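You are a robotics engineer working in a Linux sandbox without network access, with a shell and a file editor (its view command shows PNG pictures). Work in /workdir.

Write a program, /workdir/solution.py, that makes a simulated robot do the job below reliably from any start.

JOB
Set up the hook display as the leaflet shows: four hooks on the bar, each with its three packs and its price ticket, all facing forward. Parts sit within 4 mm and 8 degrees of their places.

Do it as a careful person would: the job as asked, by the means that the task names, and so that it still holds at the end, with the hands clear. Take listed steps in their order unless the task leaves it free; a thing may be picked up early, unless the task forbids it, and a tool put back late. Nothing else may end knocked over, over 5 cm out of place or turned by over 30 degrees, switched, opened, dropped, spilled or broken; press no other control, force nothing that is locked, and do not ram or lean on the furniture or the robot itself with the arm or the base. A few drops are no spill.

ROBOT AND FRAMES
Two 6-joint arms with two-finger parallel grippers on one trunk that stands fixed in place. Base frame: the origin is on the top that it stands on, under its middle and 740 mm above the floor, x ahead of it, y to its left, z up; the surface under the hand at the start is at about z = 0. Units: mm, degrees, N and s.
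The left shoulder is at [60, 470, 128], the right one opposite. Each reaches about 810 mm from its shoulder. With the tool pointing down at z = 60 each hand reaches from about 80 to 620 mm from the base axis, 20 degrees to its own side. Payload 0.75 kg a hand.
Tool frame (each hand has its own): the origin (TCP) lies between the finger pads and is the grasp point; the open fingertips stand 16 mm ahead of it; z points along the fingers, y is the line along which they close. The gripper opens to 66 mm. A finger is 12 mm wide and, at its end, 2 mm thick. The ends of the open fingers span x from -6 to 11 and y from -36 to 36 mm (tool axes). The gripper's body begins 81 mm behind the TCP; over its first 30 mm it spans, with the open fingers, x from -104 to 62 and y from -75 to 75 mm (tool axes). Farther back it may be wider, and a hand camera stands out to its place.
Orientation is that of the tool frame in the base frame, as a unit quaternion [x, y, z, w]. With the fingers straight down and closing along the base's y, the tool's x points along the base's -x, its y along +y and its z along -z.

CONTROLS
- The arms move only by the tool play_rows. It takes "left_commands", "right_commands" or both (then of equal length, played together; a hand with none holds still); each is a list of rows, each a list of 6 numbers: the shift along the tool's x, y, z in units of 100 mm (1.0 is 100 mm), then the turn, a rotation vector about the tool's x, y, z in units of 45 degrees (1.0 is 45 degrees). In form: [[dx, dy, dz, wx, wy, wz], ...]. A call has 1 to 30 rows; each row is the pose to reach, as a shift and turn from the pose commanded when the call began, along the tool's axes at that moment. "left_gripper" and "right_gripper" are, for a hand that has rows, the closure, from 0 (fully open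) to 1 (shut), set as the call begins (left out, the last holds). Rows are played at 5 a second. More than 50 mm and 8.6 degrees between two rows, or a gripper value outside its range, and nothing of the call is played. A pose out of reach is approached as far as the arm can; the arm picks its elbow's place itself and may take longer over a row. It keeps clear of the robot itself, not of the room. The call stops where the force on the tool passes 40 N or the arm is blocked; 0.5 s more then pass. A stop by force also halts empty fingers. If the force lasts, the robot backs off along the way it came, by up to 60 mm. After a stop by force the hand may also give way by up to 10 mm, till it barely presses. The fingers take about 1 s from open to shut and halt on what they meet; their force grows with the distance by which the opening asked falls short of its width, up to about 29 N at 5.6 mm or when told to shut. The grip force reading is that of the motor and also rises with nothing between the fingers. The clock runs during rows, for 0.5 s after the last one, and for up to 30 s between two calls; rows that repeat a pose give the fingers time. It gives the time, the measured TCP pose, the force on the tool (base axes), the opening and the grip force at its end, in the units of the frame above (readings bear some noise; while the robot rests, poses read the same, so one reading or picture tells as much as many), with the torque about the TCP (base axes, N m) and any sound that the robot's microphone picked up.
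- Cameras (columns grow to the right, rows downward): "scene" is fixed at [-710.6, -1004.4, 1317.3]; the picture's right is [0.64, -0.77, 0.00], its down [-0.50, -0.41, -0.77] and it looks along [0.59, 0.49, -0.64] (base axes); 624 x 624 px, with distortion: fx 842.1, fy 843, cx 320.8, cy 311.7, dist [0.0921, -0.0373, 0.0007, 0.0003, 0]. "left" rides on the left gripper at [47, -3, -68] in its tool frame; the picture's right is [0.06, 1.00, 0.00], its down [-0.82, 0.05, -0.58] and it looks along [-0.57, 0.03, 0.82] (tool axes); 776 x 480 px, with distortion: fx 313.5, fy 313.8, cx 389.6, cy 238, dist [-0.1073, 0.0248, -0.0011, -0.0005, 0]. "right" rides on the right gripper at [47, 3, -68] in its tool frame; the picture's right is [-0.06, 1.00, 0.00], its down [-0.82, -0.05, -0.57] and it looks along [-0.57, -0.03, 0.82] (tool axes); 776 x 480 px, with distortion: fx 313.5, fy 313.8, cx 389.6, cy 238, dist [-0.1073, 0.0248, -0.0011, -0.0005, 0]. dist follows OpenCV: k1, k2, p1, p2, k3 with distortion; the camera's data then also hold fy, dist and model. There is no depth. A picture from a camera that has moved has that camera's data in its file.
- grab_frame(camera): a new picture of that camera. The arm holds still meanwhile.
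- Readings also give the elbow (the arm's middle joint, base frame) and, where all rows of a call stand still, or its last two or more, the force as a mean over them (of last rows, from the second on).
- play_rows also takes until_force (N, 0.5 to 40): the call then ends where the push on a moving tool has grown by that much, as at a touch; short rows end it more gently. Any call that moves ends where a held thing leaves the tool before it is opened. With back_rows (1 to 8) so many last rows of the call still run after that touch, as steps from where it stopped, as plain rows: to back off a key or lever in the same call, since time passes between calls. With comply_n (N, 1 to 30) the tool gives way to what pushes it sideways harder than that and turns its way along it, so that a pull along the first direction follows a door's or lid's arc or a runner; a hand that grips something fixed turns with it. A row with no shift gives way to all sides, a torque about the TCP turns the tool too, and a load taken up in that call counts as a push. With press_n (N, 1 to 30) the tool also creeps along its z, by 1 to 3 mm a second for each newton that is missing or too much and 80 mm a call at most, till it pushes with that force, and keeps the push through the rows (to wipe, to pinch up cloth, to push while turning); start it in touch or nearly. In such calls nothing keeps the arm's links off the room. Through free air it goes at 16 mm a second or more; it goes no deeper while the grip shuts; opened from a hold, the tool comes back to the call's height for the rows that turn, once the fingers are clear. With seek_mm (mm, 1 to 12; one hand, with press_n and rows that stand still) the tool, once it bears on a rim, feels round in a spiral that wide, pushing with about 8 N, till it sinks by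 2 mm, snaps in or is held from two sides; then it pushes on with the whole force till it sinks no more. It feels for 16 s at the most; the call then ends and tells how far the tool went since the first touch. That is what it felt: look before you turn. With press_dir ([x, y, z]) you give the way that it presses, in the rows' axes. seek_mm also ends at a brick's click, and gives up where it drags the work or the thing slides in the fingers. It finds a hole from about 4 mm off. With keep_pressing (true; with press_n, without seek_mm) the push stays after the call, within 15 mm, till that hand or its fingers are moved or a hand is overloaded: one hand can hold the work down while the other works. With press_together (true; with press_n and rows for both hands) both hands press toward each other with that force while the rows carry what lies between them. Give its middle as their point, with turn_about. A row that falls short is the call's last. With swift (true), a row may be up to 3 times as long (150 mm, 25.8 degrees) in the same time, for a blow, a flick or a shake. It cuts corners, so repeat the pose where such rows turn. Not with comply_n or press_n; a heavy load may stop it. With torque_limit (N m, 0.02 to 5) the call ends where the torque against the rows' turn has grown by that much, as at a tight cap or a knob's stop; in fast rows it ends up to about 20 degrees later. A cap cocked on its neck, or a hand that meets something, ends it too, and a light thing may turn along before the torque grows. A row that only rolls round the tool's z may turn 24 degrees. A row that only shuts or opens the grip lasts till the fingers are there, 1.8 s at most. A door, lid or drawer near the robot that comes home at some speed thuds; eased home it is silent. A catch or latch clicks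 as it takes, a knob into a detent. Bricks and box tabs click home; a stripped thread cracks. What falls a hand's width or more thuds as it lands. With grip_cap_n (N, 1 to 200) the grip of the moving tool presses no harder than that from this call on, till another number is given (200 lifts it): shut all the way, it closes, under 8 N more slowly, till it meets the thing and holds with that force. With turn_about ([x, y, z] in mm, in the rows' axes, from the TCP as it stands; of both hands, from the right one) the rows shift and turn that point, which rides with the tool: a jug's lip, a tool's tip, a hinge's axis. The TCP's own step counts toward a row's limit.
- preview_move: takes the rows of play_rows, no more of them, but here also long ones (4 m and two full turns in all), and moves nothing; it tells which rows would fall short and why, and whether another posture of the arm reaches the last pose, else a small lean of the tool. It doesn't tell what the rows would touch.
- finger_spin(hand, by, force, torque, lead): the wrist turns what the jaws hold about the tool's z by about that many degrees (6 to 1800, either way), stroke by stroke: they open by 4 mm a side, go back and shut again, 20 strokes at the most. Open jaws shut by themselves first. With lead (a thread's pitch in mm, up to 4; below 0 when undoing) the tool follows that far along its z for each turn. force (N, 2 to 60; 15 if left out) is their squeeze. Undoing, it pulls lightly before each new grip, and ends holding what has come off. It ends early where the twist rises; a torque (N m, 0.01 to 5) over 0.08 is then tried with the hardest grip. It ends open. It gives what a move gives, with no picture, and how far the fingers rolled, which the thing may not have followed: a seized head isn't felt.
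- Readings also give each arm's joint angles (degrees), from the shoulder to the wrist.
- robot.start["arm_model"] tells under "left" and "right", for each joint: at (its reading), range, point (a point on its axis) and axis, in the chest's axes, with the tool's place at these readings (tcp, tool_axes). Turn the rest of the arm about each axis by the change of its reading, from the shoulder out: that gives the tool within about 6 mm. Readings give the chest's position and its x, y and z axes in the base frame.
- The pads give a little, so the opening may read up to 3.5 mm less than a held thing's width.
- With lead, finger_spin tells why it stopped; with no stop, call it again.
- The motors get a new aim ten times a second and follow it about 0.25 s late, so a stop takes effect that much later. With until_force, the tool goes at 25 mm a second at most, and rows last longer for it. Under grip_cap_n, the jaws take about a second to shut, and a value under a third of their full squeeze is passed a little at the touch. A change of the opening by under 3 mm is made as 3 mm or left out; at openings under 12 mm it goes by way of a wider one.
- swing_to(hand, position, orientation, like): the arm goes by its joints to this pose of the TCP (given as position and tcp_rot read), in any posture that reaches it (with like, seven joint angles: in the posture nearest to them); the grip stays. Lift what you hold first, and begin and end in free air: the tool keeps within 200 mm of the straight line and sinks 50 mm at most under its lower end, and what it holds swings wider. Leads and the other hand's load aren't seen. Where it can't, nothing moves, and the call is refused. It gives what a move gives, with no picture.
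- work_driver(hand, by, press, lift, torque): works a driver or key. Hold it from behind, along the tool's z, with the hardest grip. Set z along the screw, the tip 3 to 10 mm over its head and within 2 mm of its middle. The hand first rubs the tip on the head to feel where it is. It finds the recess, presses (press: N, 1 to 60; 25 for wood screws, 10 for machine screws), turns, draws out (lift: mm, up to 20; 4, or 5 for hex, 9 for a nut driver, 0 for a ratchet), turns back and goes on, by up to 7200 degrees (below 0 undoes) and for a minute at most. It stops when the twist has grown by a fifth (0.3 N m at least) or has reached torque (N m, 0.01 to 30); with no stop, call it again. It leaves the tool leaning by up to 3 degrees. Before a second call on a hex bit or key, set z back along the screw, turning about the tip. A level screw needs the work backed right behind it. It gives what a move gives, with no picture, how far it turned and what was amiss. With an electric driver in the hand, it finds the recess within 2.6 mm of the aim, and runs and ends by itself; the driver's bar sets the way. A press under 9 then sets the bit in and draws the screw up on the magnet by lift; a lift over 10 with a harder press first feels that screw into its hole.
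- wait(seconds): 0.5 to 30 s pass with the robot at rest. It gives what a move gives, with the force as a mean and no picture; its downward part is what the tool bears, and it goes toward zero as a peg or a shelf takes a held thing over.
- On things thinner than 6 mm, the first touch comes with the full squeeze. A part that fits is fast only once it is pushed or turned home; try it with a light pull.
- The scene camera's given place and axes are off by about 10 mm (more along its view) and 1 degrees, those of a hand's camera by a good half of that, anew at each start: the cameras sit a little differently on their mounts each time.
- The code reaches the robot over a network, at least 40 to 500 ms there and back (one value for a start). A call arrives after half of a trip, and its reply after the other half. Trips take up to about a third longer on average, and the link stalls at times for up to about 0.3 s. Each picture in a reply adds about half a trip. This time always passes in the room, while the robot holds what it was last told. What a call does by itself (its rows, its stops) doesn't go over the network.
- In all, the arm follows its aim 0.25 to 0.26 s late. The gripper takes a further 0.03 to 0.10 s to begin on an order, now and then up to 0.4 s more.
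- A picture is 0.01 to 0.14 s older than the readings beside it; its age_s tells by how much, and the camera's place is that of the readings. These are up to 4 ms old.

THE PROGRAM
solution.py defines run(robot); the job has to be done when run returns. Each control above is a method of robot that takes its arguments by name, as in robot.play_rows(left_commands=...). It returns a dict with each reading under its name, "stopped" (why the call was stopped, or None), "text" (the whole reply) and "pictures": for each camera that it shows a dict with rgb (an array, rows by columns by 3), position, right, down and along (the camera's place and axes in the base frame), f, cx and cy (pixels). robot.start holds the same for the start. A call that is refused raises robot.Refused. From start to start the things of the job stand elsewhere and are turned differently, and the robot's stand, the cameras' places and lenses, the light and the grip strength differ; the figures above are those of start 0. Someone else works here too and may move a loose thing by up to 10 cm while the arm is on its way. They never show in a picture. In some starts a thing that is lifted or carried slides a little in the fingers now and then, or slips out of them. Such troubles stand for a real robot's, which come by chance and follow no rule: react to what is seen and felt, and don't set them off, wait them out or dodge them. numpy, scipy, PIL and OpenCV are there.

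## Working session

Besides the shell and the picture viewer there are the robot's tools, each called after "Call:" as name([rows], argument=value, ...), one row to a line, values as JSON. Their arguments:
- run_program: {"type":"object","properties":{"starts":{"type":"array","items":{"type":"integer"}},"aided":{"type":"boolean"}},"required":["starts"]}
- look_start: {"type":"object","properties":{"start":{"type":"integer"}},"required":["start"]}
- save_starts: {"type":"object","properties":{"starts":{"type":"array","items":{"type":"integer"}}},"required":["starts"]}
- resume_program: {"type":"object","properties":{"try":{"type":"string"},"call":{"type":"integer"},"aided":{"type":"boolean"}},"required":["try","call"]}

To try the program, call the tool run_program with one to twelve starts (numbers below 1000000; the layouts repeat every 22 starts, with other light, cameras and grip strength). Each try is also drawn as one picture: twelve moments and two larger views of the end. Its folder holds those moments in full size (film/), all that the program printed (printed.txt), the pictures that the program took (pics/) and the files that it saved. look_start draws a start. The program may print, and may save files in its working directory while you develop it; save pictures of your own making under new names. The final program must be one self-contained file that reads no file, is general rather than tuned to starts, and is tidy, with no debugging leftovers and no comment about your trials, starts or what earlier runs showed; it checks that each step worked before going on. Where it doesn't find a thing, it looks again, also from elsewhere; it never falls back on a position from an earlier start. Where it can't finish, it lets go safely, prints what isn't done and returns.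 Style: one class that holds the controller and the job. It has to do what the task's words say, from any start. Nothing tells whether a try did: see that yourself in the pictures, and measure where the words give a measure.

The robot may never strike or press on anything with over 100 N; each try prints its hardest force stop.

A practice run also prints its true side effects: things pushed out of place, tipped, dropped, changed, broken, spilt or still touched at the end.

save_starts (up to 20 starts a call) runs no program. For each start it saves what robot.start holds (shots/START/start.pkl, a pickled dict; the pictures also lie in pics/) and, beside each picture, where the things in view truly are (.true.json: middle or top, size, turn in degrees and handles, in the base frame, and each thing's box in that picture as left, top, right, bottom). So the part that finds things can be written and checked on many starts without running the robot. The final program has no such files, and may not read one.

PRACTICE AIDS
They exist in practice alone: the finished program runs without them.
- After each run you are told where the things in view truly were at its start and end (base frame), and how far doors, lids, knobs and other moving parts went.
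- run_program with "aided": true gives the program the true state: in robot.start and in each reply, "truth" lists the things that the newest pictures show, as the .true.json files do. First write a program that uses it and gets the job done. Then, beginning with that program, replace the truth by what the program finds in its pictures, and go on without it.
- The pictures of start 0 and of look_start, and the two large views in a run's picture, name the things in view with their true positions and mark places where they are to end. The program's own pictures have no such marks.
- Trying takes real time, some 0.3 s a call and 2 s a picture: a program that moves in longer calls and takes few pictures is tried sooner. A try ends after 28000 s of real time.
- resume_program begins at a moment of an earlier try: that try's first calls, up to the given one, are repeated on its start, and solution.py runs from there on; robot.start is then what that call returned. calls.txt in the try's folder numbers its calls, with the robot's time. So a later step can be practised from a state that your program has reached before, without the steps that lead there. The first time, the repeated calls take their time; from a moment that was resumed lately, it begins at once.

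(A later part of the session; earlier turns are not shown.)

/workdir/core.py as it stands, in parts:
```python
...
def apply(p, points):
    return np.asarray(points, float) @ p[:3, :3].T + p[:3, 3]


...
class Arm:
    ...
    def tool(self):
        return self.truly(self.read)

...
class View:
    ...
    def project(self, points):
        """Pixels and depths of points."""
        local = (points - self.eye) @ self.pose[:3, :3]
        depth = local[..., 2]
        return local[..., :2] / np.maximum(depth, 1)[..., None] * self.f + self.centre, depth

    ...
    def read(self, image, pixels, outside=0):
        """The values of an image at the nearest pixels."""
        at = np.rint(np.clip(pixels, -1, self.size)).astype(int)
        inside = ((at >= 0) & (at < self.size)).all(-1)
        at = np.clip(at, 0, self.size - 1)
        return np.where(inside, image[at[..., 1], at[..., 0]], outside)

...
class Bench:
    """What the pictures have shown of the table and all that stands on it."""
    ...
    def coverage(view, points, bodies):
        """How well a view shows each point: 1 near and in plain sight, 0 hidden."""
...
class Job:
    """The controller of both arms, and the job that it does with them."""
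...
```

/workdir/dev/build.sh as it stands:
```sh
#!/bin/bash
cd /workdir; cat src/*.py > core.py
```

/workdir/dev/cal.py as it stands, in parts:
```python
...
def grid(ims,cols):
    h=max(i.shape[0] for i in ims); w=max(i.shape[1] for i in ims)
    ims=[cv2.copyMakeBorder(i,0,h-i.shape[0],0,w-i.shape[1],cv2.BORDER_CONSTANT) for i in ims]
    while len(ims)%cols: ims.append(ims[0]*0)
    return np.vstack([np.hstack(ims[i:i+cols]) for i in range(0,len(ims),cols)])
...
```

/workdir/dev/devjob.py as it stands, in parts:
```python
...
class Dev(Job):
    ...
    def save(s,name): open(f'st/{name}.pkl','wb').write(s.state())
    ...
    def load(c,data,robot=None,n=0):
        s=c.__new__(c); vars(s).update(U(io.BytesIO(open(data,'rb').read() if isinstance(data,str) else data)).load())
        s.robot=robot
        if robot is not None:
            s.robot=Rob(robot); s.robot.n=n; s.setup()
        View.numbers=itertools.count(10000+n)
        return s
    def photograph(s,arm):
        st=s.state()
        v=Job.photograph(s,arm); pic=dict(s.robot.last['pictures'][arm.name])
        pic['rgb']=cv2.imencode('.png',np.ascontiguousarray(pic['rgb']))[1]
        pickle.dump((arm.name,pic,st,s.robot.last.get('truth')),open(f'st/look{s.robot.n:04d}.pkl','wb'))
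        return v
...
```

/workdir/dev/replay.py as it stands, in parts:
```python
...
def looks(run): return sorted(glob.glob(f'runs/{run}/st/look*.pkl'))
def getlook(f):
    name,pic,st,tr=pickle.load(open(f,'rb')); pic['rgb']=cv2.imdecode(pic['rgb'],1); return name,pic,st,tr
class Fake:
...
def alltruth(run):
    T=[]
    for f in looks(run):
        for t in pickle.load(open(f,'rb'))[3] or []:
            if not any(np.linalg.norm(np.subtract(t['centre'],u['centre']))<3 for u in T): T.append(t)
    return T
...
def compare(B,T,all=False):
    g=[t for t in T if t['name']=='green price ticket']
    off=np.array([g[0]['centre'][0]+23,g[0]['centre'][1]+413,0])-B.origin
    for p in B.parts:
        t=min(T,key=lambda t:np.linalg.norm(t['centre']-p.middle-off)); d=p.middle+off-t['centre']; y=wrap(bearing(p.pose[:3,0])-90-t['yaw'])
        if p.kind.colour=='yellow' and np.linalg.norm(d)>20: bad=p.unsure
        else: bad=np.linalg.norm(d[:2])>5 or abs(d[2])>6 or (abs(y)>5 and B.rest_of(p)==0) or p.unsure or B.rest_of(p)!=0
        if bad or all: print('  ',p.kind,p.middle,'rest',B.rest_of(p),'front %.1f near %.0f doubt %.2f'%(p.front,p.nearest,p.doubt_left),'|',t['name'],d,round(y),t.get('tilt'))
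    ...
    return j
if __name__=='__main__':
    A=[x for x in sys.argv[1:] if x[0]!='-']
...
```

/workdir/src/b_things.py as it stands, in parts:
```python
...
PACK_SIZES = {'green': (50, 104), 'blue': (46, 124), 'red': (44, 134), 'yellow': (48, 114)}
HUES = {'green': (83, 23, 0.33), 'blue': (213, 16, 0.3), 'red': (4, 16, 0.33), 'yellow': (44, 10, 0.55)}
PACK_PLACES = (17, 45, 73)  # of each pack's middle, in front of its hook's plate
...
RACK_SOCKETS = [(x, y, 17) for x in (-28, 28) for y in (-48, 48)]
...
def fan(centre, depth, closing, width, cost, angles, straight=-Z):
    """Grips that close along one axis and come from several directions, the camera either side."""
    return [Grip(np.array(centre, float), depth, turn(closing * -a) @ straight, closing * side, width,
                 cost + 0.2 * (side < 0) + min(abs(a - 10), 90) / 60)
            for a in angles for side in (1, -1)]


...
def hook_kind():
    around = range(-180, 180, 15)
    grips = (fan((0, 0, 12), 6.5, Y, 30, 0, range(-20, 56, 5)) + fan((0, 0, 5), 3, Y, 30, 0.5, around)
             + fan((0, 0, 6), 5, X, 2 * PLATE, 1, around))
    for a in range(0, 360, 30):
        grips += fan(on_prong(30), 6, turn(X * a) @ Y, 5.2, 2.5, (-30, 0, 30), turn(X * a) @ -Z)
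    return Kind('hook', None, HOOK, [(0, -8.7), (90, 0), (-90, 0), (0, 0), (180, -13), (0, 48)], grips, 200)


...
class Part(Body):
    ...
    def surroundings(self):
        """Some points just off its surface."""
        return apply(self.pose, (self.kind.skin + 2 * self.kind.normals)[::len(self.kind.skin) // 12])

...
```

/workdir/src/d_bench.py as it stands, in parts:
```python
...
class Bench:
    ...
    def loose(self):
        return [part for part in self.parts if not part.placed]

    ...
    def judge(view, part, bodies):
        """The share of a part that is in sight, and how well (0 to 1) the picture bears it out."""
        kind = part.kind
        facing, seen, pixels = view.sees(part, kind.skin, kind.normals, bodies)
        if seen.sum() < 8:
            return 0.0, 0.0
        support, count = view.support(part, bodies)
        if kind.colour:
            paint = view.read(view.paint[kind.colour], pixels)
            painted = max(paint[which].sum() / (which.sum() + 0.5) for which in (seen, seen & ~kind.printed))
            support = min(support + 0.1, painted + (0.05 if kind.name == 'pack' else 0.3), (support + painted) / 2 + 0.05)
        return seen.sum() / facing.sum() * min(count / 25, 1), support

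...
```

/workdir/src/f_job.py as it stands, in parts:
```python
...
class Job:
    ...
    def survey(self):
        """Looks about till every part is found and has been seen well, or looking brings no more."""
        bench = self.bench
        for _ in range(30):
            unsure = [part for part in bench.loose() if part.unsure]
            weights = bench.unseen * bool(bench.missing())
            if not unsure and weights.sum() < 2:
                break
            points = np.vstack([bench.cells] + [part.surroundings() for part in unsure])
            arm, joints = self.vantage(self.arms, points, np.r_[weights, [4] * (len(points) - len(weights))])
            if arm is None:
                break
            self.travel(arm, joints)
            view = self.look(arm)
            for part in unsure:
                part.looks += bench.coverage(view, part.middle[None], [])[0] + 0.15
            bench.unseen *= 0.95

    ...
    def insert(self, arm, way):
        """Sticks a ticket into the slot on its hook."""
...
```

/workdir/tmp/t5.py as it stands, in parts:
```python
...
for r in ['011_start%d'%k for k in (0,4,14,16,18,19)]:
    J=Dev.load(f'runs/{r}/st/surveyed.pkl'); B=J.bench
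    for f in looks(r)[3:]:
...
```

View /workdir/tmp/m.jpg

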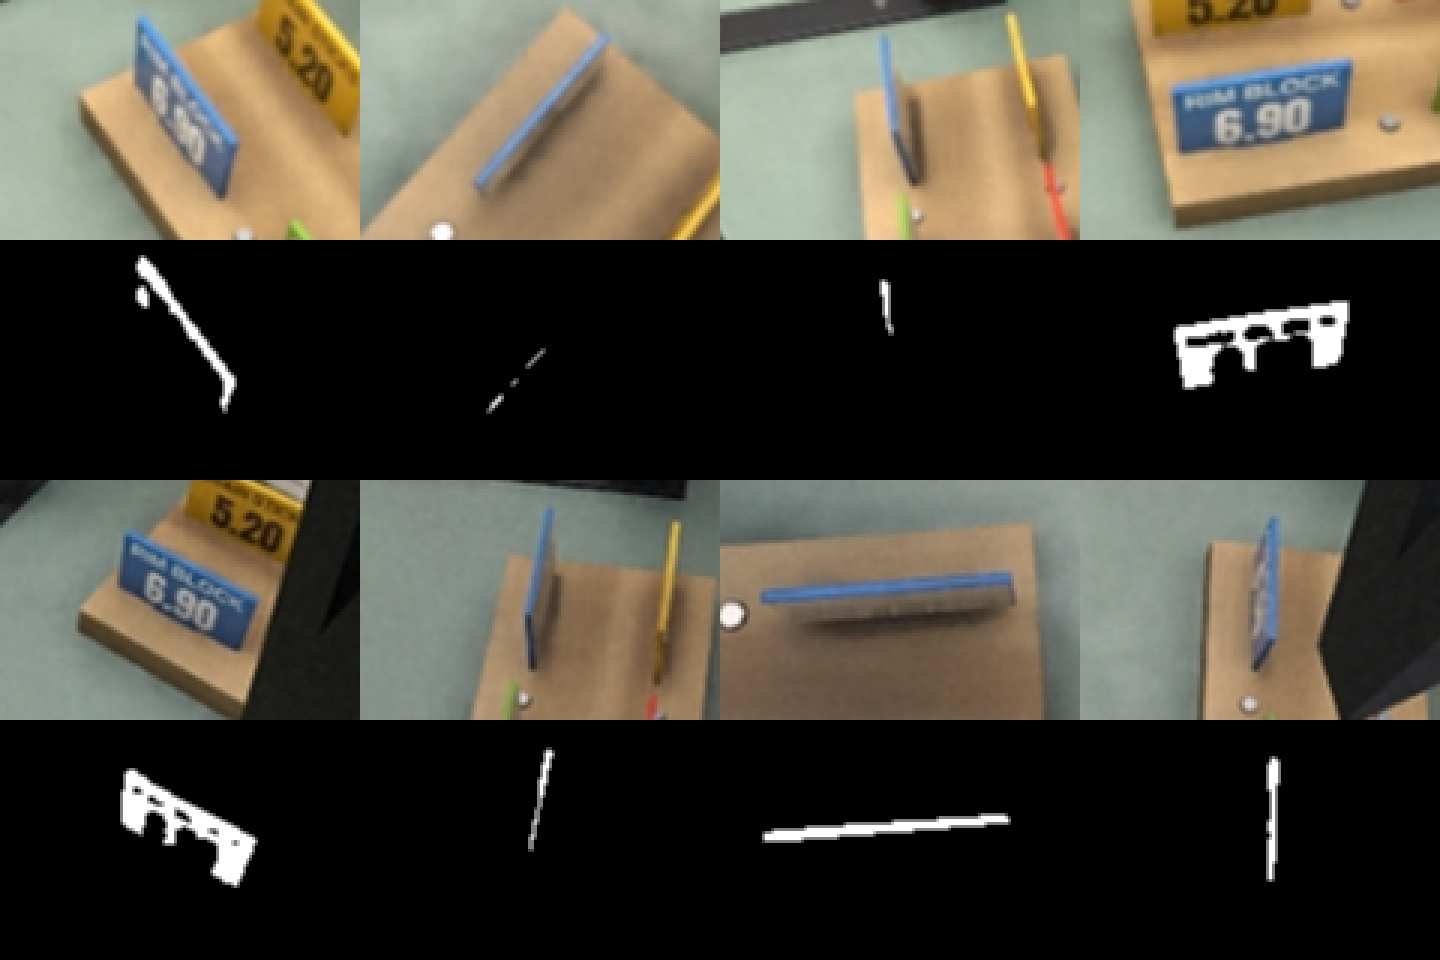

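```bash
cd /workdir && cat > dev/sub.py <<'E'
def sub(f,a,b):
    f='/workdir/src/'+f if '/' not in f else f
    s=open(f).read(); assert s.count(a)==1,(f,a,s.count(a)); open(f,'w').write(s.replace(a,b))
E
python - <<'E'
import sys; sys.path.insert(0,'dev')
from sub import sub
sub('b_things.py',"'blue': (213, 16, 0.3)","'blue': (214, 15, 0.23)")
sub('b_things.py',"fan((0, 0, 12), 6.5, Y","fan((0, 0, 12), 5.5, Y")
sub('d_bench.py',"(0.05 if kind.name == 'pack' else 0.3)","(0.05 if kind.name == 'pack' else 0.45)")
sub('f_job.py',"""        for _ in range(30):
            unsure = [part for part in bench.loose() if part.unsure]
            weights = bench.unseen * bool(bench.missing())
            if not unsure and weights.sum() < 2:
                break
            points = np.vstack([bench.cells] + [part.surroundings() for part in unsure])
""","""        for count in range(36):
            unsure, missing = [part for part in bench.loose() if part.unsure], bench.missing()
            points = [bench.cells] + [part.surroundings() for part in unsure]
            if count % 3 == 2 and any(kind.name == 'ticket' for kind in missing):
                points += [apply(bench.fixtures['rack'].pose, RACK_SOCKETS) + Z * 35] * 6
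            weights, points = bench.unseen * bool(missing), np.vstack(points)
            if not unsure and weights.sum() < 2:
                break
""")
E
dev/build.sh
cat > solution.py <<'E'
import sys; sys.path.insert(0,'/workdir/dev')
from devjob import *
class T(Dev):
    def work(s):
        s.survey(); s.save('surveyed')
        print('missing',list(map(str,s.bench.missing())),s.robot.n,s.robot.t)
    def finish(s): pass
def run(robot): T(robot).run()
E
```

```text
(no output)
```

Call:
run_program(starts=[23,24,25,27,28,29,30,31], aided=true)

```text
start 23: the program ran to its end; ended at 119 s after 33 calls; force stops 0; side effects: none; picture: runs/013_start23/film.png
truly, at the start (base frame, mm): display hook middle [320.0, 439.0, 23.0], turned -81.0 degrees; green price ticket middle [362.0, -378.0, 27.0], turned -90.0 degrees; scourer pack middle [320.0, -93.0, 52.0], turned 78.0 degrees; scourer pack middle [618.0, 314.0, 52.0], turned -78.0 degrees; scourer pack middle [185.0, -135.0, 52.0], turned 164.0 degrees; display hook middle [593.0, 441.0, 23.0], turned 37.0 degrees; blue price ticket middle [362.0, -282.0, 27.0], turned -90.0 degrees; rim block pack middle [291.0, 81.0, 62.0], turned 120.0 degrees; rim block pack middle [336.0, -13.0, 62.0], turned 71.0 degrees; rim block pack middle [279.0, 352.0, 62.0], turned 118.0 degrees; display hook middle [67.0, 287.0, 23.0], turned -172.0 degrees; red price ticket middle [418.0, -378.0, 27.0], turned -90.0 degrees; lint sheet pack middle [179.0, -361.0, 67.0], turned 74.0 degrees; lint sheet pack middle [239.0, -63.0, 67.0], turned -138.0 degrees; lint sheet pack middle [194.0, 570.0, 67.0], turned -150.0 degrees; display hook middle [553.0, 214.0, 23.0], turned 82.0 degrees
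truly, at the end (base frame, mm): display hook middle [320.0, 439.0, 23.0], turned -81.0 degrees; green price ticket middle [362.0, -378.0, 27.0], turned -90.0 degrees; scourer pack middle [320.0, -93.0, 52.0], turned 78.0 degrees; scourer pack middle [618.0, 314.0, 52.0], turned -78.0 degrees; scourer pack middle [185.0, -135.0, 52.0], turned 164.0 degrees; display hook middle [593.0, 441.0, 23.0], turned 37.0 degrees; blue price ticket middle [362.0, -282.0, 27.0], turned -90.0 degrees; rim block pack middle [291.0, 81.0, 62.0], turned 120.0 degrees; rim block pack middle [336.0, -13.0, 62.0], turned 71.0 degrees; rim block pack middle [279.0, 352.0, 62.0], turned 118.0 degrees; display hook middle [67.0, 287.0, 23.0], turned -172.0 degrees; red price ticket middle [418.0, -378.0, 27.0], turned -90.0 degrees; lint sheet pack middle [179.0, -361.0, 67.0], turned 74.0 degrees; lint sheet pack middle [239.0, -63.0, 67.0], turned -138.0 degrees; lint sheet pack middle [194.0, 570.0, 67.0], turned -150.0 degrees; display hook middle [553.0, 214.0, 23.0], turned 82.0 degrees
missing [] 33 118.2

start 24: the program ran to its end; ended at 162 s after 46 calls; force stops 0; side effects: none; picture: runs/013_start24/film.png
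truly, at the start (base frame, mm): display hook middle [236.0, 391.0, 23.0], turned 110.0 degrees; green price ticket middle [412.0, -428.0, 27.0], turned -90.0 degrees; scourer pack middle [228.0, -84.0, 52.0], turned -132.0 degrees; scourer pack middle [173.0, 71.0, 52.0], turned 144.0 degrees; scourer pack middle [156.0, -113.0, 52.0], turned -72.0 degrees; display hook middle [632.0, 121.0, 23.0], turned 26.0 degrees; blue price ticket middle [412.0, -332.0, 27.0], turned -90.0 degrees; rim block pack middle [339.0, 345.0, 62.0], turned -117.0 degrees; rim block pack middle [268.0, 23.0, 62.0], turned 168.0 degrees; rim block pack middle [403.0, 296.0, 62.0], turned -116.0 degrees; display hook middle [389.0, -23.0, 23.0], turned -132.0 degrees; red price ticket middle [468.0, -428.0, 27.0], turned -90.0 degrees; lint sheet pack middle [336.0, -483.0, 67.0], turned 67.0 degrees; lint sheet pack middle [201.0, 153.0, 67.0], turned 164.0 degrees; lint sheet pack middle [590.0, 267.0, 67.0], turned -105.0 degrees; display hook middle [509.0, 26.0, 23.0], turned 18.0 degrees
truly, at the end (base frame, mm): display hook middle [236.0, 391.0, 23.0], turned 110.0 degrees; green price ticket middle [412.0, -428.0, 27.0], turned -90.0 degrees; scourer pack middle [228.0, -84.0, 52.0], turned -132.0 degrees; scourer pack middle [173.0, 71.0, 52.0], turned 144.0 degrees; scourer pack middle [156.0, -113.0, 52.0], turned -72.0 degrees; display hook middle [632.0, 121.0, 23.0], turned 26.0 degrees; blue price ticket middle [412.0, -332.0, 27.0], turned -90.0 degrees; rim block pack middle [339.0, 345.0, 62.0], turned -117.0 degrees; rim block pack middle [268.0, 23.0, 62.0], turned 168.0 degrees; rim block pack middle [403.0, 296.0, 62.0], turned -116.0 degrees; display hook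 middle [389.0, -23.0, 23.0], turned -132.0 degrees; red price ticket middle [468.0, -428.0, 27.0], turned -90.0 degrees; lint sheet pack middle [336.0, -483.0, 67.0], turned 67.0 degrees; lint sheet pack middle [201.0, 153.0, 67.0], turned 164.0 degrees; lint sheet pack middle [590.0, 267.0, 67.0], turned -105.0 degrees; display hook middle [509.0, 26.0, 23.0], turned 18.0 degrees
missing [] 46 161.4

start 25: the program ran to its end; ended at 183 s after 56 calls; force stops 0; side effects: none; picture: runs/013_start25/film.png
truly, at the start (base frame, mm): display hook middle [379.0, 354.0, 23.0], turned -91.0 degrees; green price ticket middle [412.0, -428.0, 27.0], turned -90.0 degrees; scourer pack middle [306.0, -495.0, 52.0], turned 29.0 degrees; scourer pack middle [190.0, 389.0, 52.0], turned -71.0 degrees; scourer pack middle [253.0, -213.0, 52.0], turned -99.0 degrees; display hook middle [627.0, 407.0, 23.0], turned 156.0 degrees; blue price ticket middle [412.0, -332.0, 27.0], turned -90.0 degrees; rim block pack middle [639.0, 96.0, 62.0], turned -24.0 degrees; rim block pack middle [298.0, -110.0, 62.0], turned 27.0 degrees; rim block pack middle [574.0, 294.0, 62.0], turned -131.0 degrees; display hook middle [423.0, 166.0, 23.0], turned -116.0 degrees; red price ticket middle [468.0, -428.0, 27.0], turned -90.0 degrees; lint sheet pack middle [357.0, -91.0, 67.0], turned -80.0 degrees; lint sheet pack middle [196.0, 528.0, 67.0], turned -141.0 degrees; lint sheet pack middle [254.0, 453.0, 67.0], turned -10.0 degrees; display hook middle [291.0, 68.0, 23.0], turned 176.0 degrees
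truly, at the end (base frame, mm): display hook middle [379.0, 354.0, 23.0], turned -91.0 degrees; green price ticket middle [412.0, -428.0, 27.0], turned -90.0 degrees; scourer pack middle [306.0, -495.0, 52.0], turned 29.0 degrees; scourer pack middle [190.0, 389.0, 52.0], turned -71.0 degrees; scourer pack middle [253.0, -213.0, 52.0], turned -99.0 degrees; display hook middle [627.0, 407.0, 23.0], turned 156.0 degrees; blue price ticket middle [412.0, -332.0, 27.0], turned -90.0 degrees; rim block pack middle [639.0, 96.0, 62.0], turned -24.0 degrees; rim block pack middle [298.0, -110.0, 62.0], turned 27.0 degrees; rim block pack middle [574.0, 294.0, 62.0], turned -131.0 degrees; display hook middle [423.0, 166.0, 23.0], turned -116.0 degrees; red price ticket middle [468.0, -428.0, 27.0], turned -90.0 degrees; lint sheet pack middle [357.0, -91.0, 67.0], turned -80.0 degrees; lint sheet pack middle [196.0, 528.0, 67.0], turned -141.0 degrees; lint sheet pack middle [254.0, 453.0, 67.0], turned -10.0 degrees; display hook middle [291.0, 68.0, 23.0], turned 176.0 degrees
missing [] 56 183.0

start 27: the program ran to its end; ended at 124 s after 39 calls; force stops 0; side effects: none; picture: runs/013_start27/film.png
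truly, at the start (base frame, mm): display hook middle [247.0, 404.0, 23.0], turned -88.0 degrees; green price ticket middle [412.0, -528.0, 27.0], turned -90.0 degrees; scourer pack middle [224.0, -148.0, 52.0], turned -170.0 degrees; scourer pack middle [118.0, -44.0, 52.0], turned -22.0 degrees; scourer pack middle [284.0, -594.0, 52.0], turned -10.0 degrees; display hook middle [393.0, 335.0, 23.0], turned 50.0 degrees; blue price ticket middle [412.0, -432.0, 27.0], turned -90.0 degrees; rim block pack middle [357.0, -69.0, 62.0], turned -13.0 degrees; rim block pack middle [395.0, -192.0, 62.0], turned -170.0 degrees; rim block pack middle [268.0, -29.0, 62.0], turned 86.0 degrees; display hook middle [319.0, 36.0, 23.0], turned -173.0 degrees; red price ticket middle [468.0, -528.0, 27.0], turned -90.0 degrees; lint sheet pack middle [226.0, -534.0, 67.0], turned -1.0 degrees; lint sheet pack middle [511.0, 264.0, 67.0], turned 80.0 degrees; lint sheet pack middle [328.0, 204.0, 67.0], turned -85.0 degrees; display hook middle [633.0, 442.0, 23.0], turned 134.0 degrees
truly, at the end (base frame, mm): display hook middle [247.0, 404.0, 23.0], turned -88.0 degrees; green price ticket middle [412.0, -528.0, 27.0], turned -90.0 degrees; scourer pack middle [224.0, -148.0, 52.0], turned -170.0 degrees; scourer pack middle [118.0, -44.0, 52.0], turned -22.0 degrees; scourer pack middle [284.0, -594.0, 52.0], turned -10.0 degrees; display hook middle [393.0, 335.0, 23.0], turned 50.0 degrees; blue price ticket middle [412.0, -432.0, 27.0], turned -90.0 degrees; rim block pack middle [357.0, -69.0, 62.0], turned -13.0 degrees; rim block pack middle [395.0, -192.0, 62.0], turned -170.0 degrees; rim block pack middle [268.0, -29.0, 62.0], turned 86.0 degrees; display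 hook middle [319.0, 36.0, 23.0], turned -173.0 degrees; red price ticket middle [468.0, -528.0, 27.0], turned -90.0 degrees; lint sheet pack middle [226.0, -534.0, 67.0], turned -1.0 degrees; lint sheet pack middle [511.0, 264.0, 67.0], turned 80.0 degrees; lint sheet pack middle [328.0, 204.0, 67.0], turned -85.0 degrees; display hook middle [633.0, 442.0, 23.0], turned 134.0 degrees
missing [] 39 124.0

start 28: the program ran to its end; ended at 120 s after 34 calls; force stops 0; side effects: none; picture: runs/013_start28/film.png
truly, at the start (base frame, mm): display hook middle [516.0, 462.0, 23.0], turned 149.0 degrees; green price ticket middle [362.0, -478.0, 27.0], turned -90.0 degrees; scourer pack middle [279.0, -442.0, 52.0], turned 153.0 degrees; scourer pack middle [305.0, 64.0, 52.0], turned 78.0 degrees; scourer pack middle [339.0, -35.0, 52.0], turned 60.0 degrees; display hook middle [166.0, 69.0, 23.0], turned -35.0 degrees; blue price ticket middle [362.0, -382.0, 27.0], turned -90.0 degrees; rim block pack middle [190.0, -50.0, 62.0], turned -87.0 degrees; rim block pack middle [486.0, -130.0, 62.0], turned -76.0 degrees; rim block pack middle [246.0, 249.0, 62.0], turned 44.0 degrees; display hook middle [542.0, 14.0, 23.0], turned 100.0 degrees; red price ticket middle [418.0, -478.0, 27.0], turned -90.0 degrees; lint sheet pack middle [374.0, -306.0, 67.0], turned 149.0 degrees; lint sheet pack middle [107.0, 271.0, 67.0], turned -72.0 degrees; lint sheet pack middle [358.0, 381.0, 67.0], turned -83.0 degrees; display hook middle [582.0, 157.0, 23.0], turned 177.0 degrees
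truly, at the end (base frame, mm): display hook middle [516.0, 462.0, 23.0], turned 149.0 degrees; green price ticket middle [362.0, -478.0, 27.0], turned -90.0 degrees; scourer pack middle [279.0, -442.0, 52.0], turned 153.0 degrees; scourer pack middle [305.0, 64.0, 52.0], turned 78.0 degrees; scourer pack middle [339.0, -35.0, 52.0], turned 60.0 degrees; display hook middle [166.0, 69.0, 23.0], turned -35.0 degrees; blue price ticket middle [362.0, -382.0, 27.0], turned -90.0 degrees; rim block pack middle [190.0, -50.0, 62.0], turned -87.0 degrees; rim block pack middle [486.0, -130.0, 62.0], turned -76.0 degrees; rim block pack middle [246.0, 249.0, 62.0], turned 44.0 degrees; display hook middle [542.0, 14.0, 23.0], turned 100.0 degrees; red price ticket middle [418.0, -478.0, 27.0], turned -90.0 degrees; lint sheet pack middle [374.0, -306.0, 67.0], turned 149.0 degrees; lint sheet pack middle [107.0, 271.0, 67.0], turned -72.0 degrees; lint sheet pack middle [358.0, 381.0, 67.0], turned -83.0 degrees; display hook middle [582.0, 157.0, 23.0], turned 177.0 degrees
missing [] 34 119.7

start 29: the program ran to its end; ended at 138 s after 41 calls; force stops 0; side effects: none; picture: runs/013_start29/film.png
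truly, at the start (base frame, mm): display hook middle [43.0, 175.0, 23.0], turned -90.0 degrees; green price ticket middle [412.0, -528.0, 27.0], turned -90.0 degrees; scourer pack middle [504.0, -515.0, 52.0], turned -90.0 degrees; scourer pack middle [120.0, 344.0, 52.0], turned -28.0 degrees; scourer pack middle [514.0, -280.0, 52.0], turned -178.0 degrees; display hook middle [324.0, -41.0, 23.0], turned -11.0 degrees; blue price ticket middle [412.0, -432.0, 27.0], turned -90.0 degrees; rim block pack middle [619.0, 62.0, 62.0], turned 175.0 degrees; rim block pack middle [573.0, -163.0, 62.0], turned -63.0 degrees; rim block pack middle [342.0, 347.0, 62.0], turned 31.0 degrees; display hook middle [528.0, 58.0, 23.0], turned -155.0 degrees; red price ticket middle [468.0, -528.0, 27.0], turned -90.0 degrees; lint sheet pack middle [226.0, -411.0, 67.0], turned 74.0 degrees; lint sheet pack middle [225.0, 100.0, 67.0], turned 93.0 degrees; lint sheet pack middle [357.0, 413.0, 67.0], turned -55.0 degrees; display hook middle [302.0, 183.0, 23.0], turned -30.0 degrees
truly, at the end (base frame, mm): display hook middle [43.0, 175.0, 23.0], turned -90.0 degrees; green price ticket middle [412.0, -528.0, 27.0], turned -90.0 degrees; scourer pack middle [504.0, -515.0, 52.0], turned -90.0 degrees; scourer pack middle [120.0, 344.0, 52.0], turned -28.0 degrees; scourer pack middle [514.0, -280.0, 52.0], turned -178.0 degrees; display hook middle [324.0, -41.0, 23.0], turned -11.0 degrees; blue price ticket middle [412.0, -432.0, 27.0], turned -90.0 degrees; rim block pack middle [619.0, 62.0, 62.0], turned 175.0 degrees; rim block pack middle [573.0, -163.0, 62.0], turned -63.0 degrees; rim block pack middle [342.0, 347.0, 62.0], turned 31.0 degrees; display hook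 middle [528.0, 58.0, 23.0], turned -155.0 degrees; red price ticket middle [468.0, -528.0, 27.0], turned -90.0 degrees; lint sheet pack middle [226.0, -411.0, 67.0], turned 74.0 degrees; lint sheet pack middle [225.0, 100.0, 67.0], turned 93.0 degrees; lint sheet pack middle [357.0, 413.0, 67.0], turned -55.0 degrees; display hook middle [302.0, 183.0, 23.0], turned -30.0 degrees
missing [] 41 137.2

start 30: the program ran to its end; ended at 146 s after 46 calls; force stops 0; side effects: none; picture: runs/013_start30/film.png
truly, at the start (base frame, mm): display hook middle [594.0, 228.0, 23.0], turned 1.0 degrees; green price ticket middle [412.0, -328.0, 27.0], turned -90.0 degrees; scourer pack middle [142.0, 97.0, 52.0], turned 139.0 degrees; scourer pack middle [207.0, -175.0, 52.0], turned -2.0 degrees; display hook middle [651.0, 487.0, 23.0], turned 152.0 degrees; blue price ticket middle [412.0, -232.0, 27.0], turned -90.0 degrees; rim block pack middle [139.0, 302.0, 62.0], turned -90.0 degrees; rim block pack middle [322.0, -48.0, 62.0], turned 138.0 degrees; rim block pack middle [289.0, 135.0, 62.0], turned -76.0 degrees; display hook middle [347.0, 415.0, 23.0], turned 172.0 degrees; red price ticket middle [468.0, -328.0, 27.0], turned -90.0 degrees; lint sheet pack middle [150.0, -75.0, 67.0], turned 13.0 degrees; lint sheet pack middle [358.0, 117.0, 67.0], turned -166.0 degrees; lint sheet pack middle [495.0, 292.0, 67.0], turned 164.0 degrees; display hook middle [316.0, 586.0, 23.0], turned -65.0 degrees; yellow price ticket middle [468.0, -232.0, 27.0], turned -90.0 degrees
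truly, at the end (base frame, mm): display hook middle [594.0, 228.0, 23.0], turned 1.0 degrees; green price ticket middle [412.0, -328.0, 27.0], turned -90.0 degrees; scourer pack middle [106.0, -343.0, 52.0], turned 173.0 degrees; scourer pack middle [142.0, 97.0, 52.0], turned 139.0 degrees; scourer pack middle [207.0, -175.0, 52.0], turned -2.0 degrees; display hook middle [651.0, 487.0, 23.0], turned 152.0 degrees; blue price ticket middle [412.0, -232.0, 27.0], turned -90.0 degrees; rim block pack middle [139.0, 302.0, 62.0], turned -90.0 degrees; rim block pack middle [322.0, -48.0, 62.0], turned 138.0 degrees; rim block pack middle [289.0, 135.0, 62.0], turned -76.0 degrees; display hook middle [347.0, 415.0, 23.0], turned 172.0 degrees; red price ticket middle [468.0, -328.0, 27.0], turned -90.0 degrees; lint sheet pack middle [150.0, -75.0, 67.0], turned 13.0 degrees; lint sheet pack middle [358.0, 117.0, 67.0], turned -166.0 degrees; lint sheet pack middle [495.0, 292.0, 67.0], turned 164.0 degrees; display hook middle [316.0, 586.0, 23.0], turned -65.0 degrees
missing [] 46 145.5

start 31: the program ran to its end; ended at 159 s after 49 calls; force stops 0; side effects: none; picture: runs/013_start31/film.png
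truly, at the start (base frame, mm): display hook middle [608.0, 502.0, 23.0], turned 105.0 degrees; green price ticket middle [412.0, -428.0, 27.0], turned -90.0 degrees; scourer pack middle [363.0, -513.0, 52.0], turned -156.0 degrees; scourer pack middle [223.0, -376.0, 52.0], turned 79.0 degrees; display hook middle [426.0, 516.0, 23.0], turned 113.0 degrees; blue price ticket middle [412.0, -332.0, 27.0], turned -90.0 degrees; rim block pack middle [577.0, 404.0, 62.0], turned 7.0 degrees; rim block pack middle [392.0, -88.0, 62.0], turned 140.0 degrees; rim block pack middle [285.0, 296.0, 62.0], turned -27.0 degrees; display hook middle [668.0, 207.0, 23.0], turned 33.0 degrees; red price ticket middle [468.0, -428.0, 27.0], turned -90.0 degrees; lint sheet pack middle [245.0, -536.0, 67.0], turned 167.0 degrees; lint sheet pack middle [62.0, 278.0, 67.0], turned 23.0 degrees; lint sheet pack middle [302.0, 105.0, 67.0], turned -81.0 degrees; yellow price ticket middle [468.0, -332.0, 27.0], turned -90.0 degrees; drain stick pack middle [230.0, 387.0, 57.0], turned -99.0 degrees
truly, at the end (base frame, mm): display hook middle [608.0, 502.0, 23.0], turned 105.0 degrees; green price ticket middle [412.0, -428.0, 27.0], turned -90.0 degrees; scourer pack middle [363.0, -513.0, 52.0], turned -156.0 degrees; scourer pack middle [221.0, 221.0, 52.0], turned -54.0 degrees; scourer pack middle [223.0, -376.0, 52.0], turned 79.0 degrees; display hook middle [426.0, 516.0, 23.0], turned 113.0 degrees; blue price ticket middle [412.0, -332.0, 27.0], turned -90.0 degrees; rim block pack middle [577.0, 404.0, 62.0], turned 7.0 degrees; rim block pack middle [392.0, -88.0, 62.0], turned 140.0 degrees; rim block pack middle [285.0, 296.0, 62.0], turned -27.0 degrees; display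 hook middle [668.0, 207.0, 23.0], turned 33.0 degrees; red price ticket middle [468.0, -428.0, 27.0], turned -90.0 degrees; lint sheet pack middle [245.0, -536.0, 67.0], turned 167.0 degrees; lint sheet pack middle [62.0, 278.0, 67.0], turned 23.0 degrees; lint sheet pack middle [302.0, 105.0, 67.0], turned -81.0 degrees; display hook middle [506.0, -73.0, 23.0], turned 45.0 degrees
missing [] 49 158.5
```

```bash
cd /workdir && cat > dev/cmp.py <<'E'
from devjob import *
from replay import *
for run in sys.argv[1:]:
    s=Dev.load(f'runs/{run}/st/surveyed.pkl'); print(run,s.bench.origin,len(s.bench.parts)); compare(s.bench,alltruth(run))
E
python dev/cmp.py $(ls runs | grep ^013) | cut -c1-170
cat > dev/plot.py <<'E'
from devjob import *
COL={'green':(0,170,0),'blue':(255,80,0),'red':(0,0,230),'yellow':(0,200,230),None:(90,90,90)}
def plot(B,title='',extra=()):
    S=.5; im=np.full((400,700,3),255,np.uint8)
    P=lambda p:np.c_[(700-p[:,1])*S,(760-p[:,0])*S]
    for b in [B.display]+B.fixed+B.parts+list(extra):
        c=COL[b.kind.colour] if isinstance(b,Part) else (230,230,230) if b is B.display else (170,150,150)
        for so in b.shape.solids:
            cv2.fillConvexPoly(im,cv2.convexHull((P(apply(b.pose,so.corners))*8).astype(np.int32)),c,shift=3)
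        if isinstance(b,Part) and b.kind.name=='pack':
            q=P(apply(b.pose,[(0,0,0),(-30,0,0)])).astype(int); cv2.line(im,tuple(q[0]),tuple(q[1]),(0,0,0),1)
    cv2.putText(im,title,(5,15),0,.5,(0,0,0),1); return im
if __name__=='__main__':
    cv2.imwrite('tmp/m.png',grid([plot(Dev.load(f'runs/{r}/st/surveyed.pkl').bench,r) for r in sys.argv[1:]],2))
E
python dev/plot.py $(ls runs | grep ^013)
```

```text
013_start23 [389.3  40.5  -0. ] 20
   red pack [ 181.2 -364.7   63.1] rest 0 front 2.4 near 311 doubt 0.21 | lint sheet pack [-2.1 -9.1 -3.9] 0 0
   red ticket [ 430.8 -369.1   32.1] rest None front 1.1 near 401 doubt 0.02 | red price ticket [8.5 3.5 5.1] 7 0
   green ticket [ 366.6 -373.    26.9] rest None front 3.8 near 371 doubt 0.14 | green price ticket [ 0.3 -0.4 -0.1] 0 0
   blue ticket [ 366.5 -277.1   26.9] rest None front 3.5 near 339 doubt 0.09 | blue price ticket [ 0.2 -0.5 -0.1] 0 0
013_start24 [436.1 -23.7  -0. ] 20
   hook [390.7 -26.1  15.2] rest 3 front 0.0 near 529 doubt 0.17 | display hook [ 0.7  5.6 -7.8] -1 0
   blue ticket [ 412.4 -341.4   27.1] rest None front 1.4 near 319 doubt 0.05 | blue price ticket [-0.6 -0.7  0.1] 0 0
   red ticket [ 470.  -437.6   27. ] rest None front 2.6 near 320 doubt 0.01 | red price ticket [ 0.9 -0.9  0. ] 0 0
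   yellow ticket [ 469.8 -341.7   27.2] rest None front 2.2 near 320 doubt 0.03 | yellow price ticket [ 0.7 -1.   0.2] 0 0
   green ticket [ 413.2 -437.4   27. ] rest None front 1.9 near 318 doubt 0.15 | green price ticket [ 0.2 -0.7  0. ] 0 0
013_start25 [438.4 -18.9   0. ] 20
   hook [632.7 403.6  13.5] rest None front 0.0 near 327 doubt 0.03 | display hook [ 2.3  0.5 -9.5] 1 0
   green ticket [ 416.5 -433.5   26.9] rest None front 3.1 near 338 doubt 0.03 | green price ticket [ 1.1 -1.6 -0.1] 0 0
   blue ticket [ 415.8 -337.3   26. ] rest None front 2.8 near 352 doubt 0.01 | blue price ticket [ 0.4 -1.4 -1. ] 1 0
   red ticket [ 472.4 -433.2   26.9] rest None front 3.1 near 431 doubt 0.02 | red price ticket [ 0.9 -1.3 -0.1] 0 0
   green pack [ 315.7 -503.3   49.3] rest 0 front 3.2 near 447 doubt 0.00 | scourer pack [ 6.3 -4.3 -2.7] 0 0
013_start27 [ 437.8 -106.3    0. ] 20
   red pack [324.  207.1  65.1] rest 0 front 5.7 near 412 doubt 0.05 | lint sheet pack [-6.8 -5.6 -1.9] 0 0
   green ticket [ 414.6 -519.4   26.7] rest None front 2.9 near 412 doubt 0.05 | green price ticket [-0.2 -0.1 -0.3] 0 0
   blue ticket [ 414.9 -423.9   26.6] rest None front 3.4 near 399 doubt 0.04 | blue price ticket [ 0.1 -0.5 -0.4] 0 0
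   red ticket [ 471.1 -519.6   26.2] rest None front 2.8 near 445 doubt 0.06 | red price ticket [ 0.3 -0.3 -0.8] 0 0
   hook [253.4 414.1  25.5] rest 3 front 0.0 near 455 doubt 0.04 | display hook [3.7 1.4 2.5] 0 0
013_start28 [380.2 -67.3   0. ] 20
   hook [511.9 461.9  22.5] rest 3 front 0.0 near 261 doubt 0.24 | display hook [ 0.7  2.3 -0.5] 1 0
   red ticket [ 414.3 -480.6   25.8] rest None front 3.8 near 419 doubt 0.00 | red price ticket [ 1.1 -0.2 -1.2] 0 0
   green ticket [ 357.1 -481.1   26.9] rest None front 3.5 near 527 doubt 0.07 | green price ticket [-0.1 -0.8 -0.1] 0 0
   blue ticket [ 357.3 -384.9   26.8] rest None front 3.1 near 394 doubt 0.02 | blue price ticket [ 0.  -0.6 -0.2] 0 0
013_start29 [ 438.1 -112.5   -0. ] 20
   hook [326.7 -32.7  23. ] rest 0 front 0.0 near 409 doubt 0.15 | display hook [-0.4  5.8 -0. ] 0 0
   green ticket [ 413.3 -531.1   28.1] rest None front 3.8 near 311 doubt 0.00 | green price ticket [-1.8 -5.5  1.1] 0 0
   blue ticket [ 414.4 -431.1   28.6] rest None front 2.8 near 347 doubt 0.00 | blue price ticket [-0.7 -1.6  1.6] -1 0
   red ticket [ 470.7 -526.6   25.9] rest None front 5.7 near 368 doubt 0.00 | red price ticket [-0.4 -1.1 -1.1] 0 0
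013_start30 [440.8  89.4  -0. ] 20
   hook [660.2 482.1  14.6] rest 0 front 0.0 near 342 doubt 0.14 | display hook [ 3.3 -9.2 -8.4] 0 0
   green pack [ 207.3 -169.6   46.7] rest 0 front 0.6 near 350 doubt 0.00 | scourer pack [-5.5  1.1 -5.3] 1 0
   green ticket [ 418.1 -324.7   26.5] rest None front 2.2 near 302 doubt 0.00 | green price ticket [ 0.3 -1.1 -0.5] 0 0
   blue ticket [ 418.1 -228.4   26.2] rest None front 1.9 near 250 doubt 0.00 | blue price ticket [ 0.3 -0.7 -0.8] 0 0
   yellow ticket [ 474.4 -228.8   26.8] rest None front 3.0 near 292 doubt 0.00 | yellow price ticket [ 0.5 -1.1 -0.2] 0 0
   red ticket [ 474.5 -324.7   26.6] rest None front 1.9 near 270 doubt 0.15 | red price ticket [ 0.7 -1.  -0.4] 0 0
013_start31 [436.6 -25.5  -0. ] 20
   hook [430.  507.1  22.5] rest 3 front 0.0 near 431 doubt 0.00 | display hook [ 2.4  1.7 -0.5] 0 0
   green ticket [ 412.5 -440.    25.2] rest None front 4.0 near 364 doubt 0.00 | green price ticket [-1.2 -1.5 -1.8] 1 0
   blue ticket [ 412.1 -344.6   27.3] rest None front 3.2 near 332 doubt 0.00 | blue price ticket [-1.5 -2.1  0.3] 0 0
   red ticket [ 469.2 -439.6   26.3] rest None front 4.7 near 549 doubt 0.02 | red price ticket [-0.4 -1.  -0.7] 2 0
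   yellow ticket [ 469.5 -344.6   27.2] rest None front 3.4 near 345 doubt 0.00 | yellow price ticket [-0.1 -2.1  0.2] 0 0
```

View /workdir/tmp/m.png

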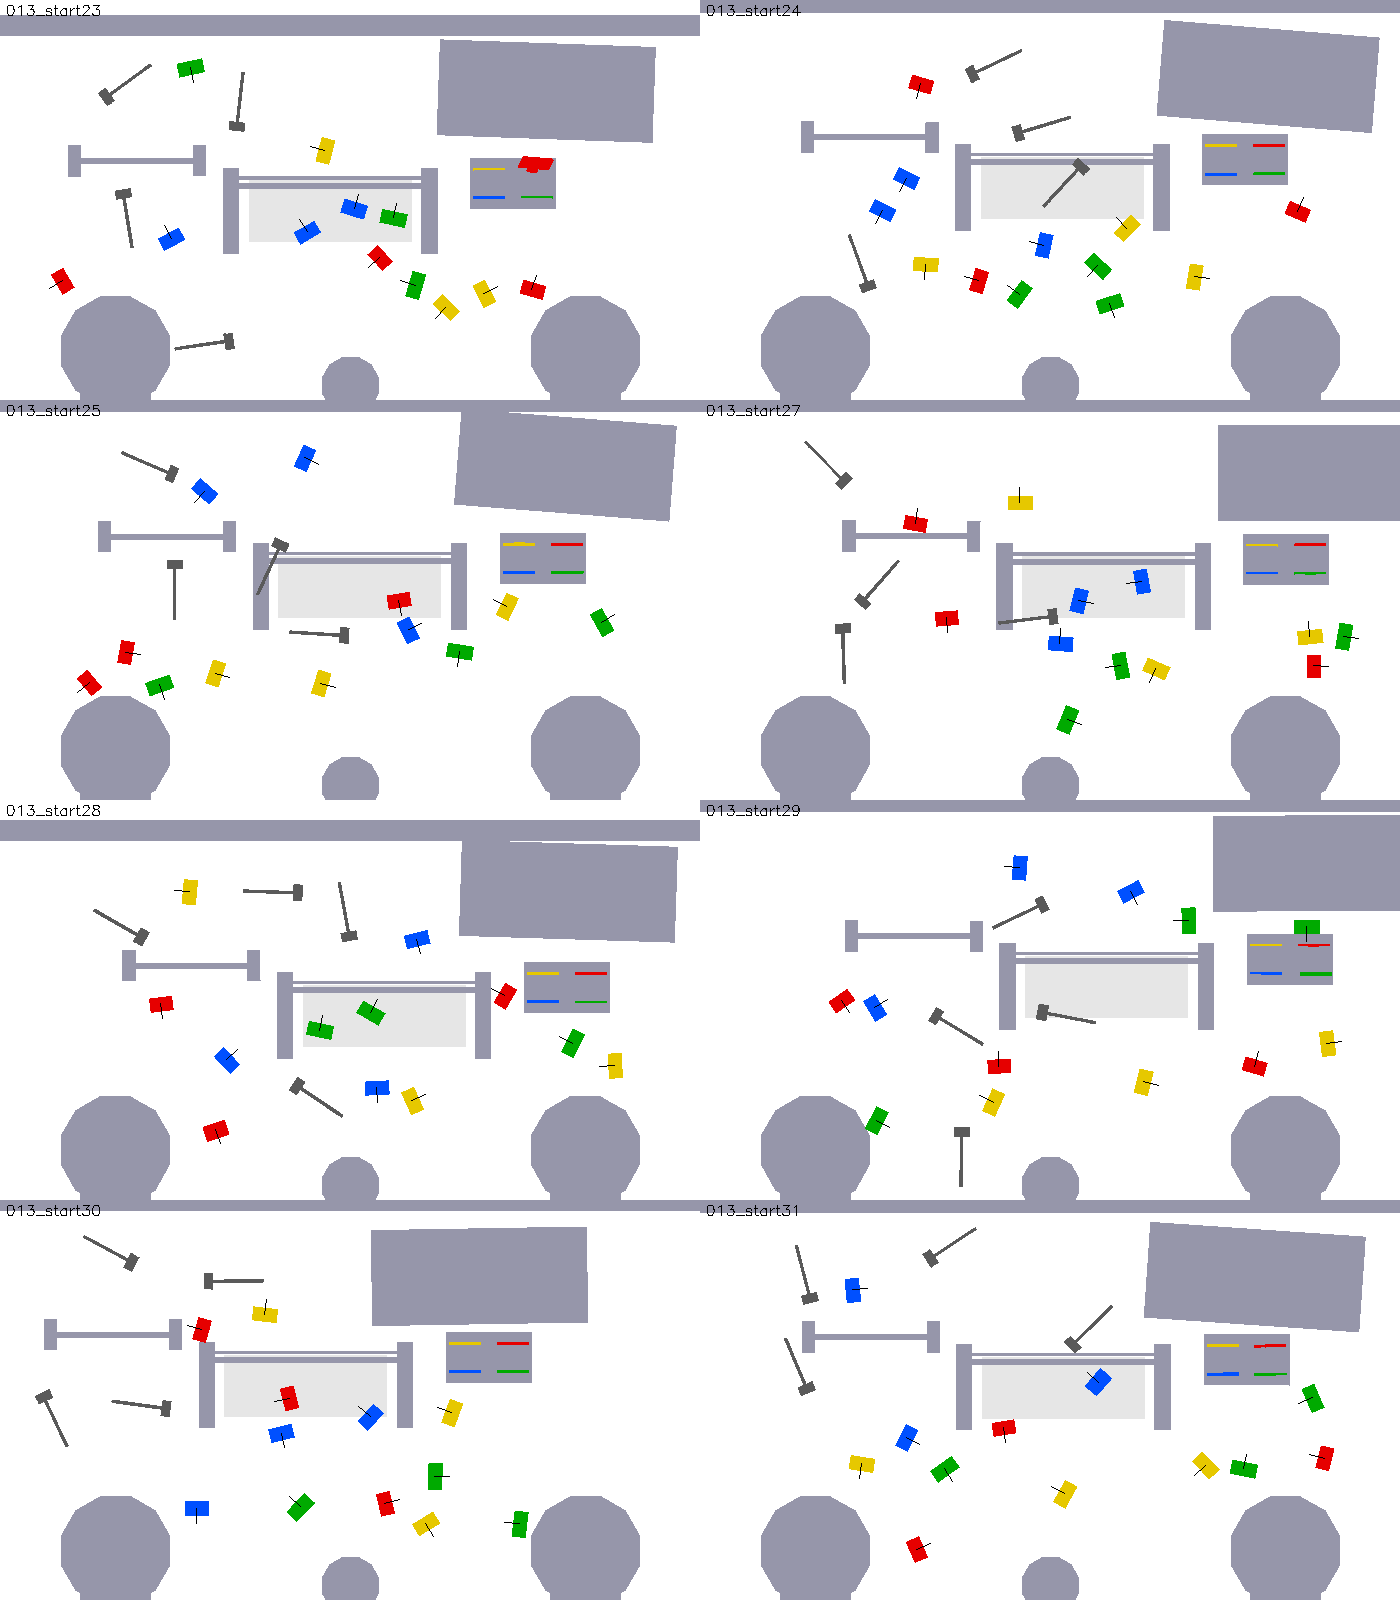

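```bash
cd /workdir && cat > dev/see.py <<'E'
# see.py run x y z [n]: crops of the nearest looks at a point
from devjob import *
from replay import *
run=sys.argv[1]; p=np.array(sys.argv[2:5],float); n=int(sys.argv[5]) if len(sys.argv)>5 else 6
lo,hi=(map(int,sys.argv[6:8]) if len(sys.argv)>7 else (0,9999))
out=[]
for f in looks(run):
    if not lo<=int(f[-8:-4])<=hi: continue
    name,pic,st,tr=getlook(f); s=Dev.load(st)
    if s.bench is None: continue
    arm=s.arms[name=='right']; s.robot=Fake(); s.robot.pic=pic; v=Job.photograph(s,arm); v.pose=arm.tool@arm.mount
    if Bench.coverage(v,p[None],[])[0]>0:
        d=np.linalg.norm(p-v.eye); c=v.project(p)[0]; w=int(110*v.f/d)
        im=cv2.getRectSubPix(np.clip(255*(v.rgb[:,:,::-1]/255.)**(1/1.5),0,255).astype(np.uint8),(2*w,int(1.5*w)),tuple(map(float,c)))
        im=cv2.resize(im,(520,390),interpolation=cv2.INTER_CUBIC); cv2.putText(im,f[-8:-4],(5,20),0,.7,(0,255,255),2); out.append((d,im))
cv2.imwrite('tmp/m.jpg',grid([i for d,i in sorted(out,key=lambda o:o[0])[:n]],3))
E
python dev/see.py 013_start25 440 155 20
```

```text
(no output)
```

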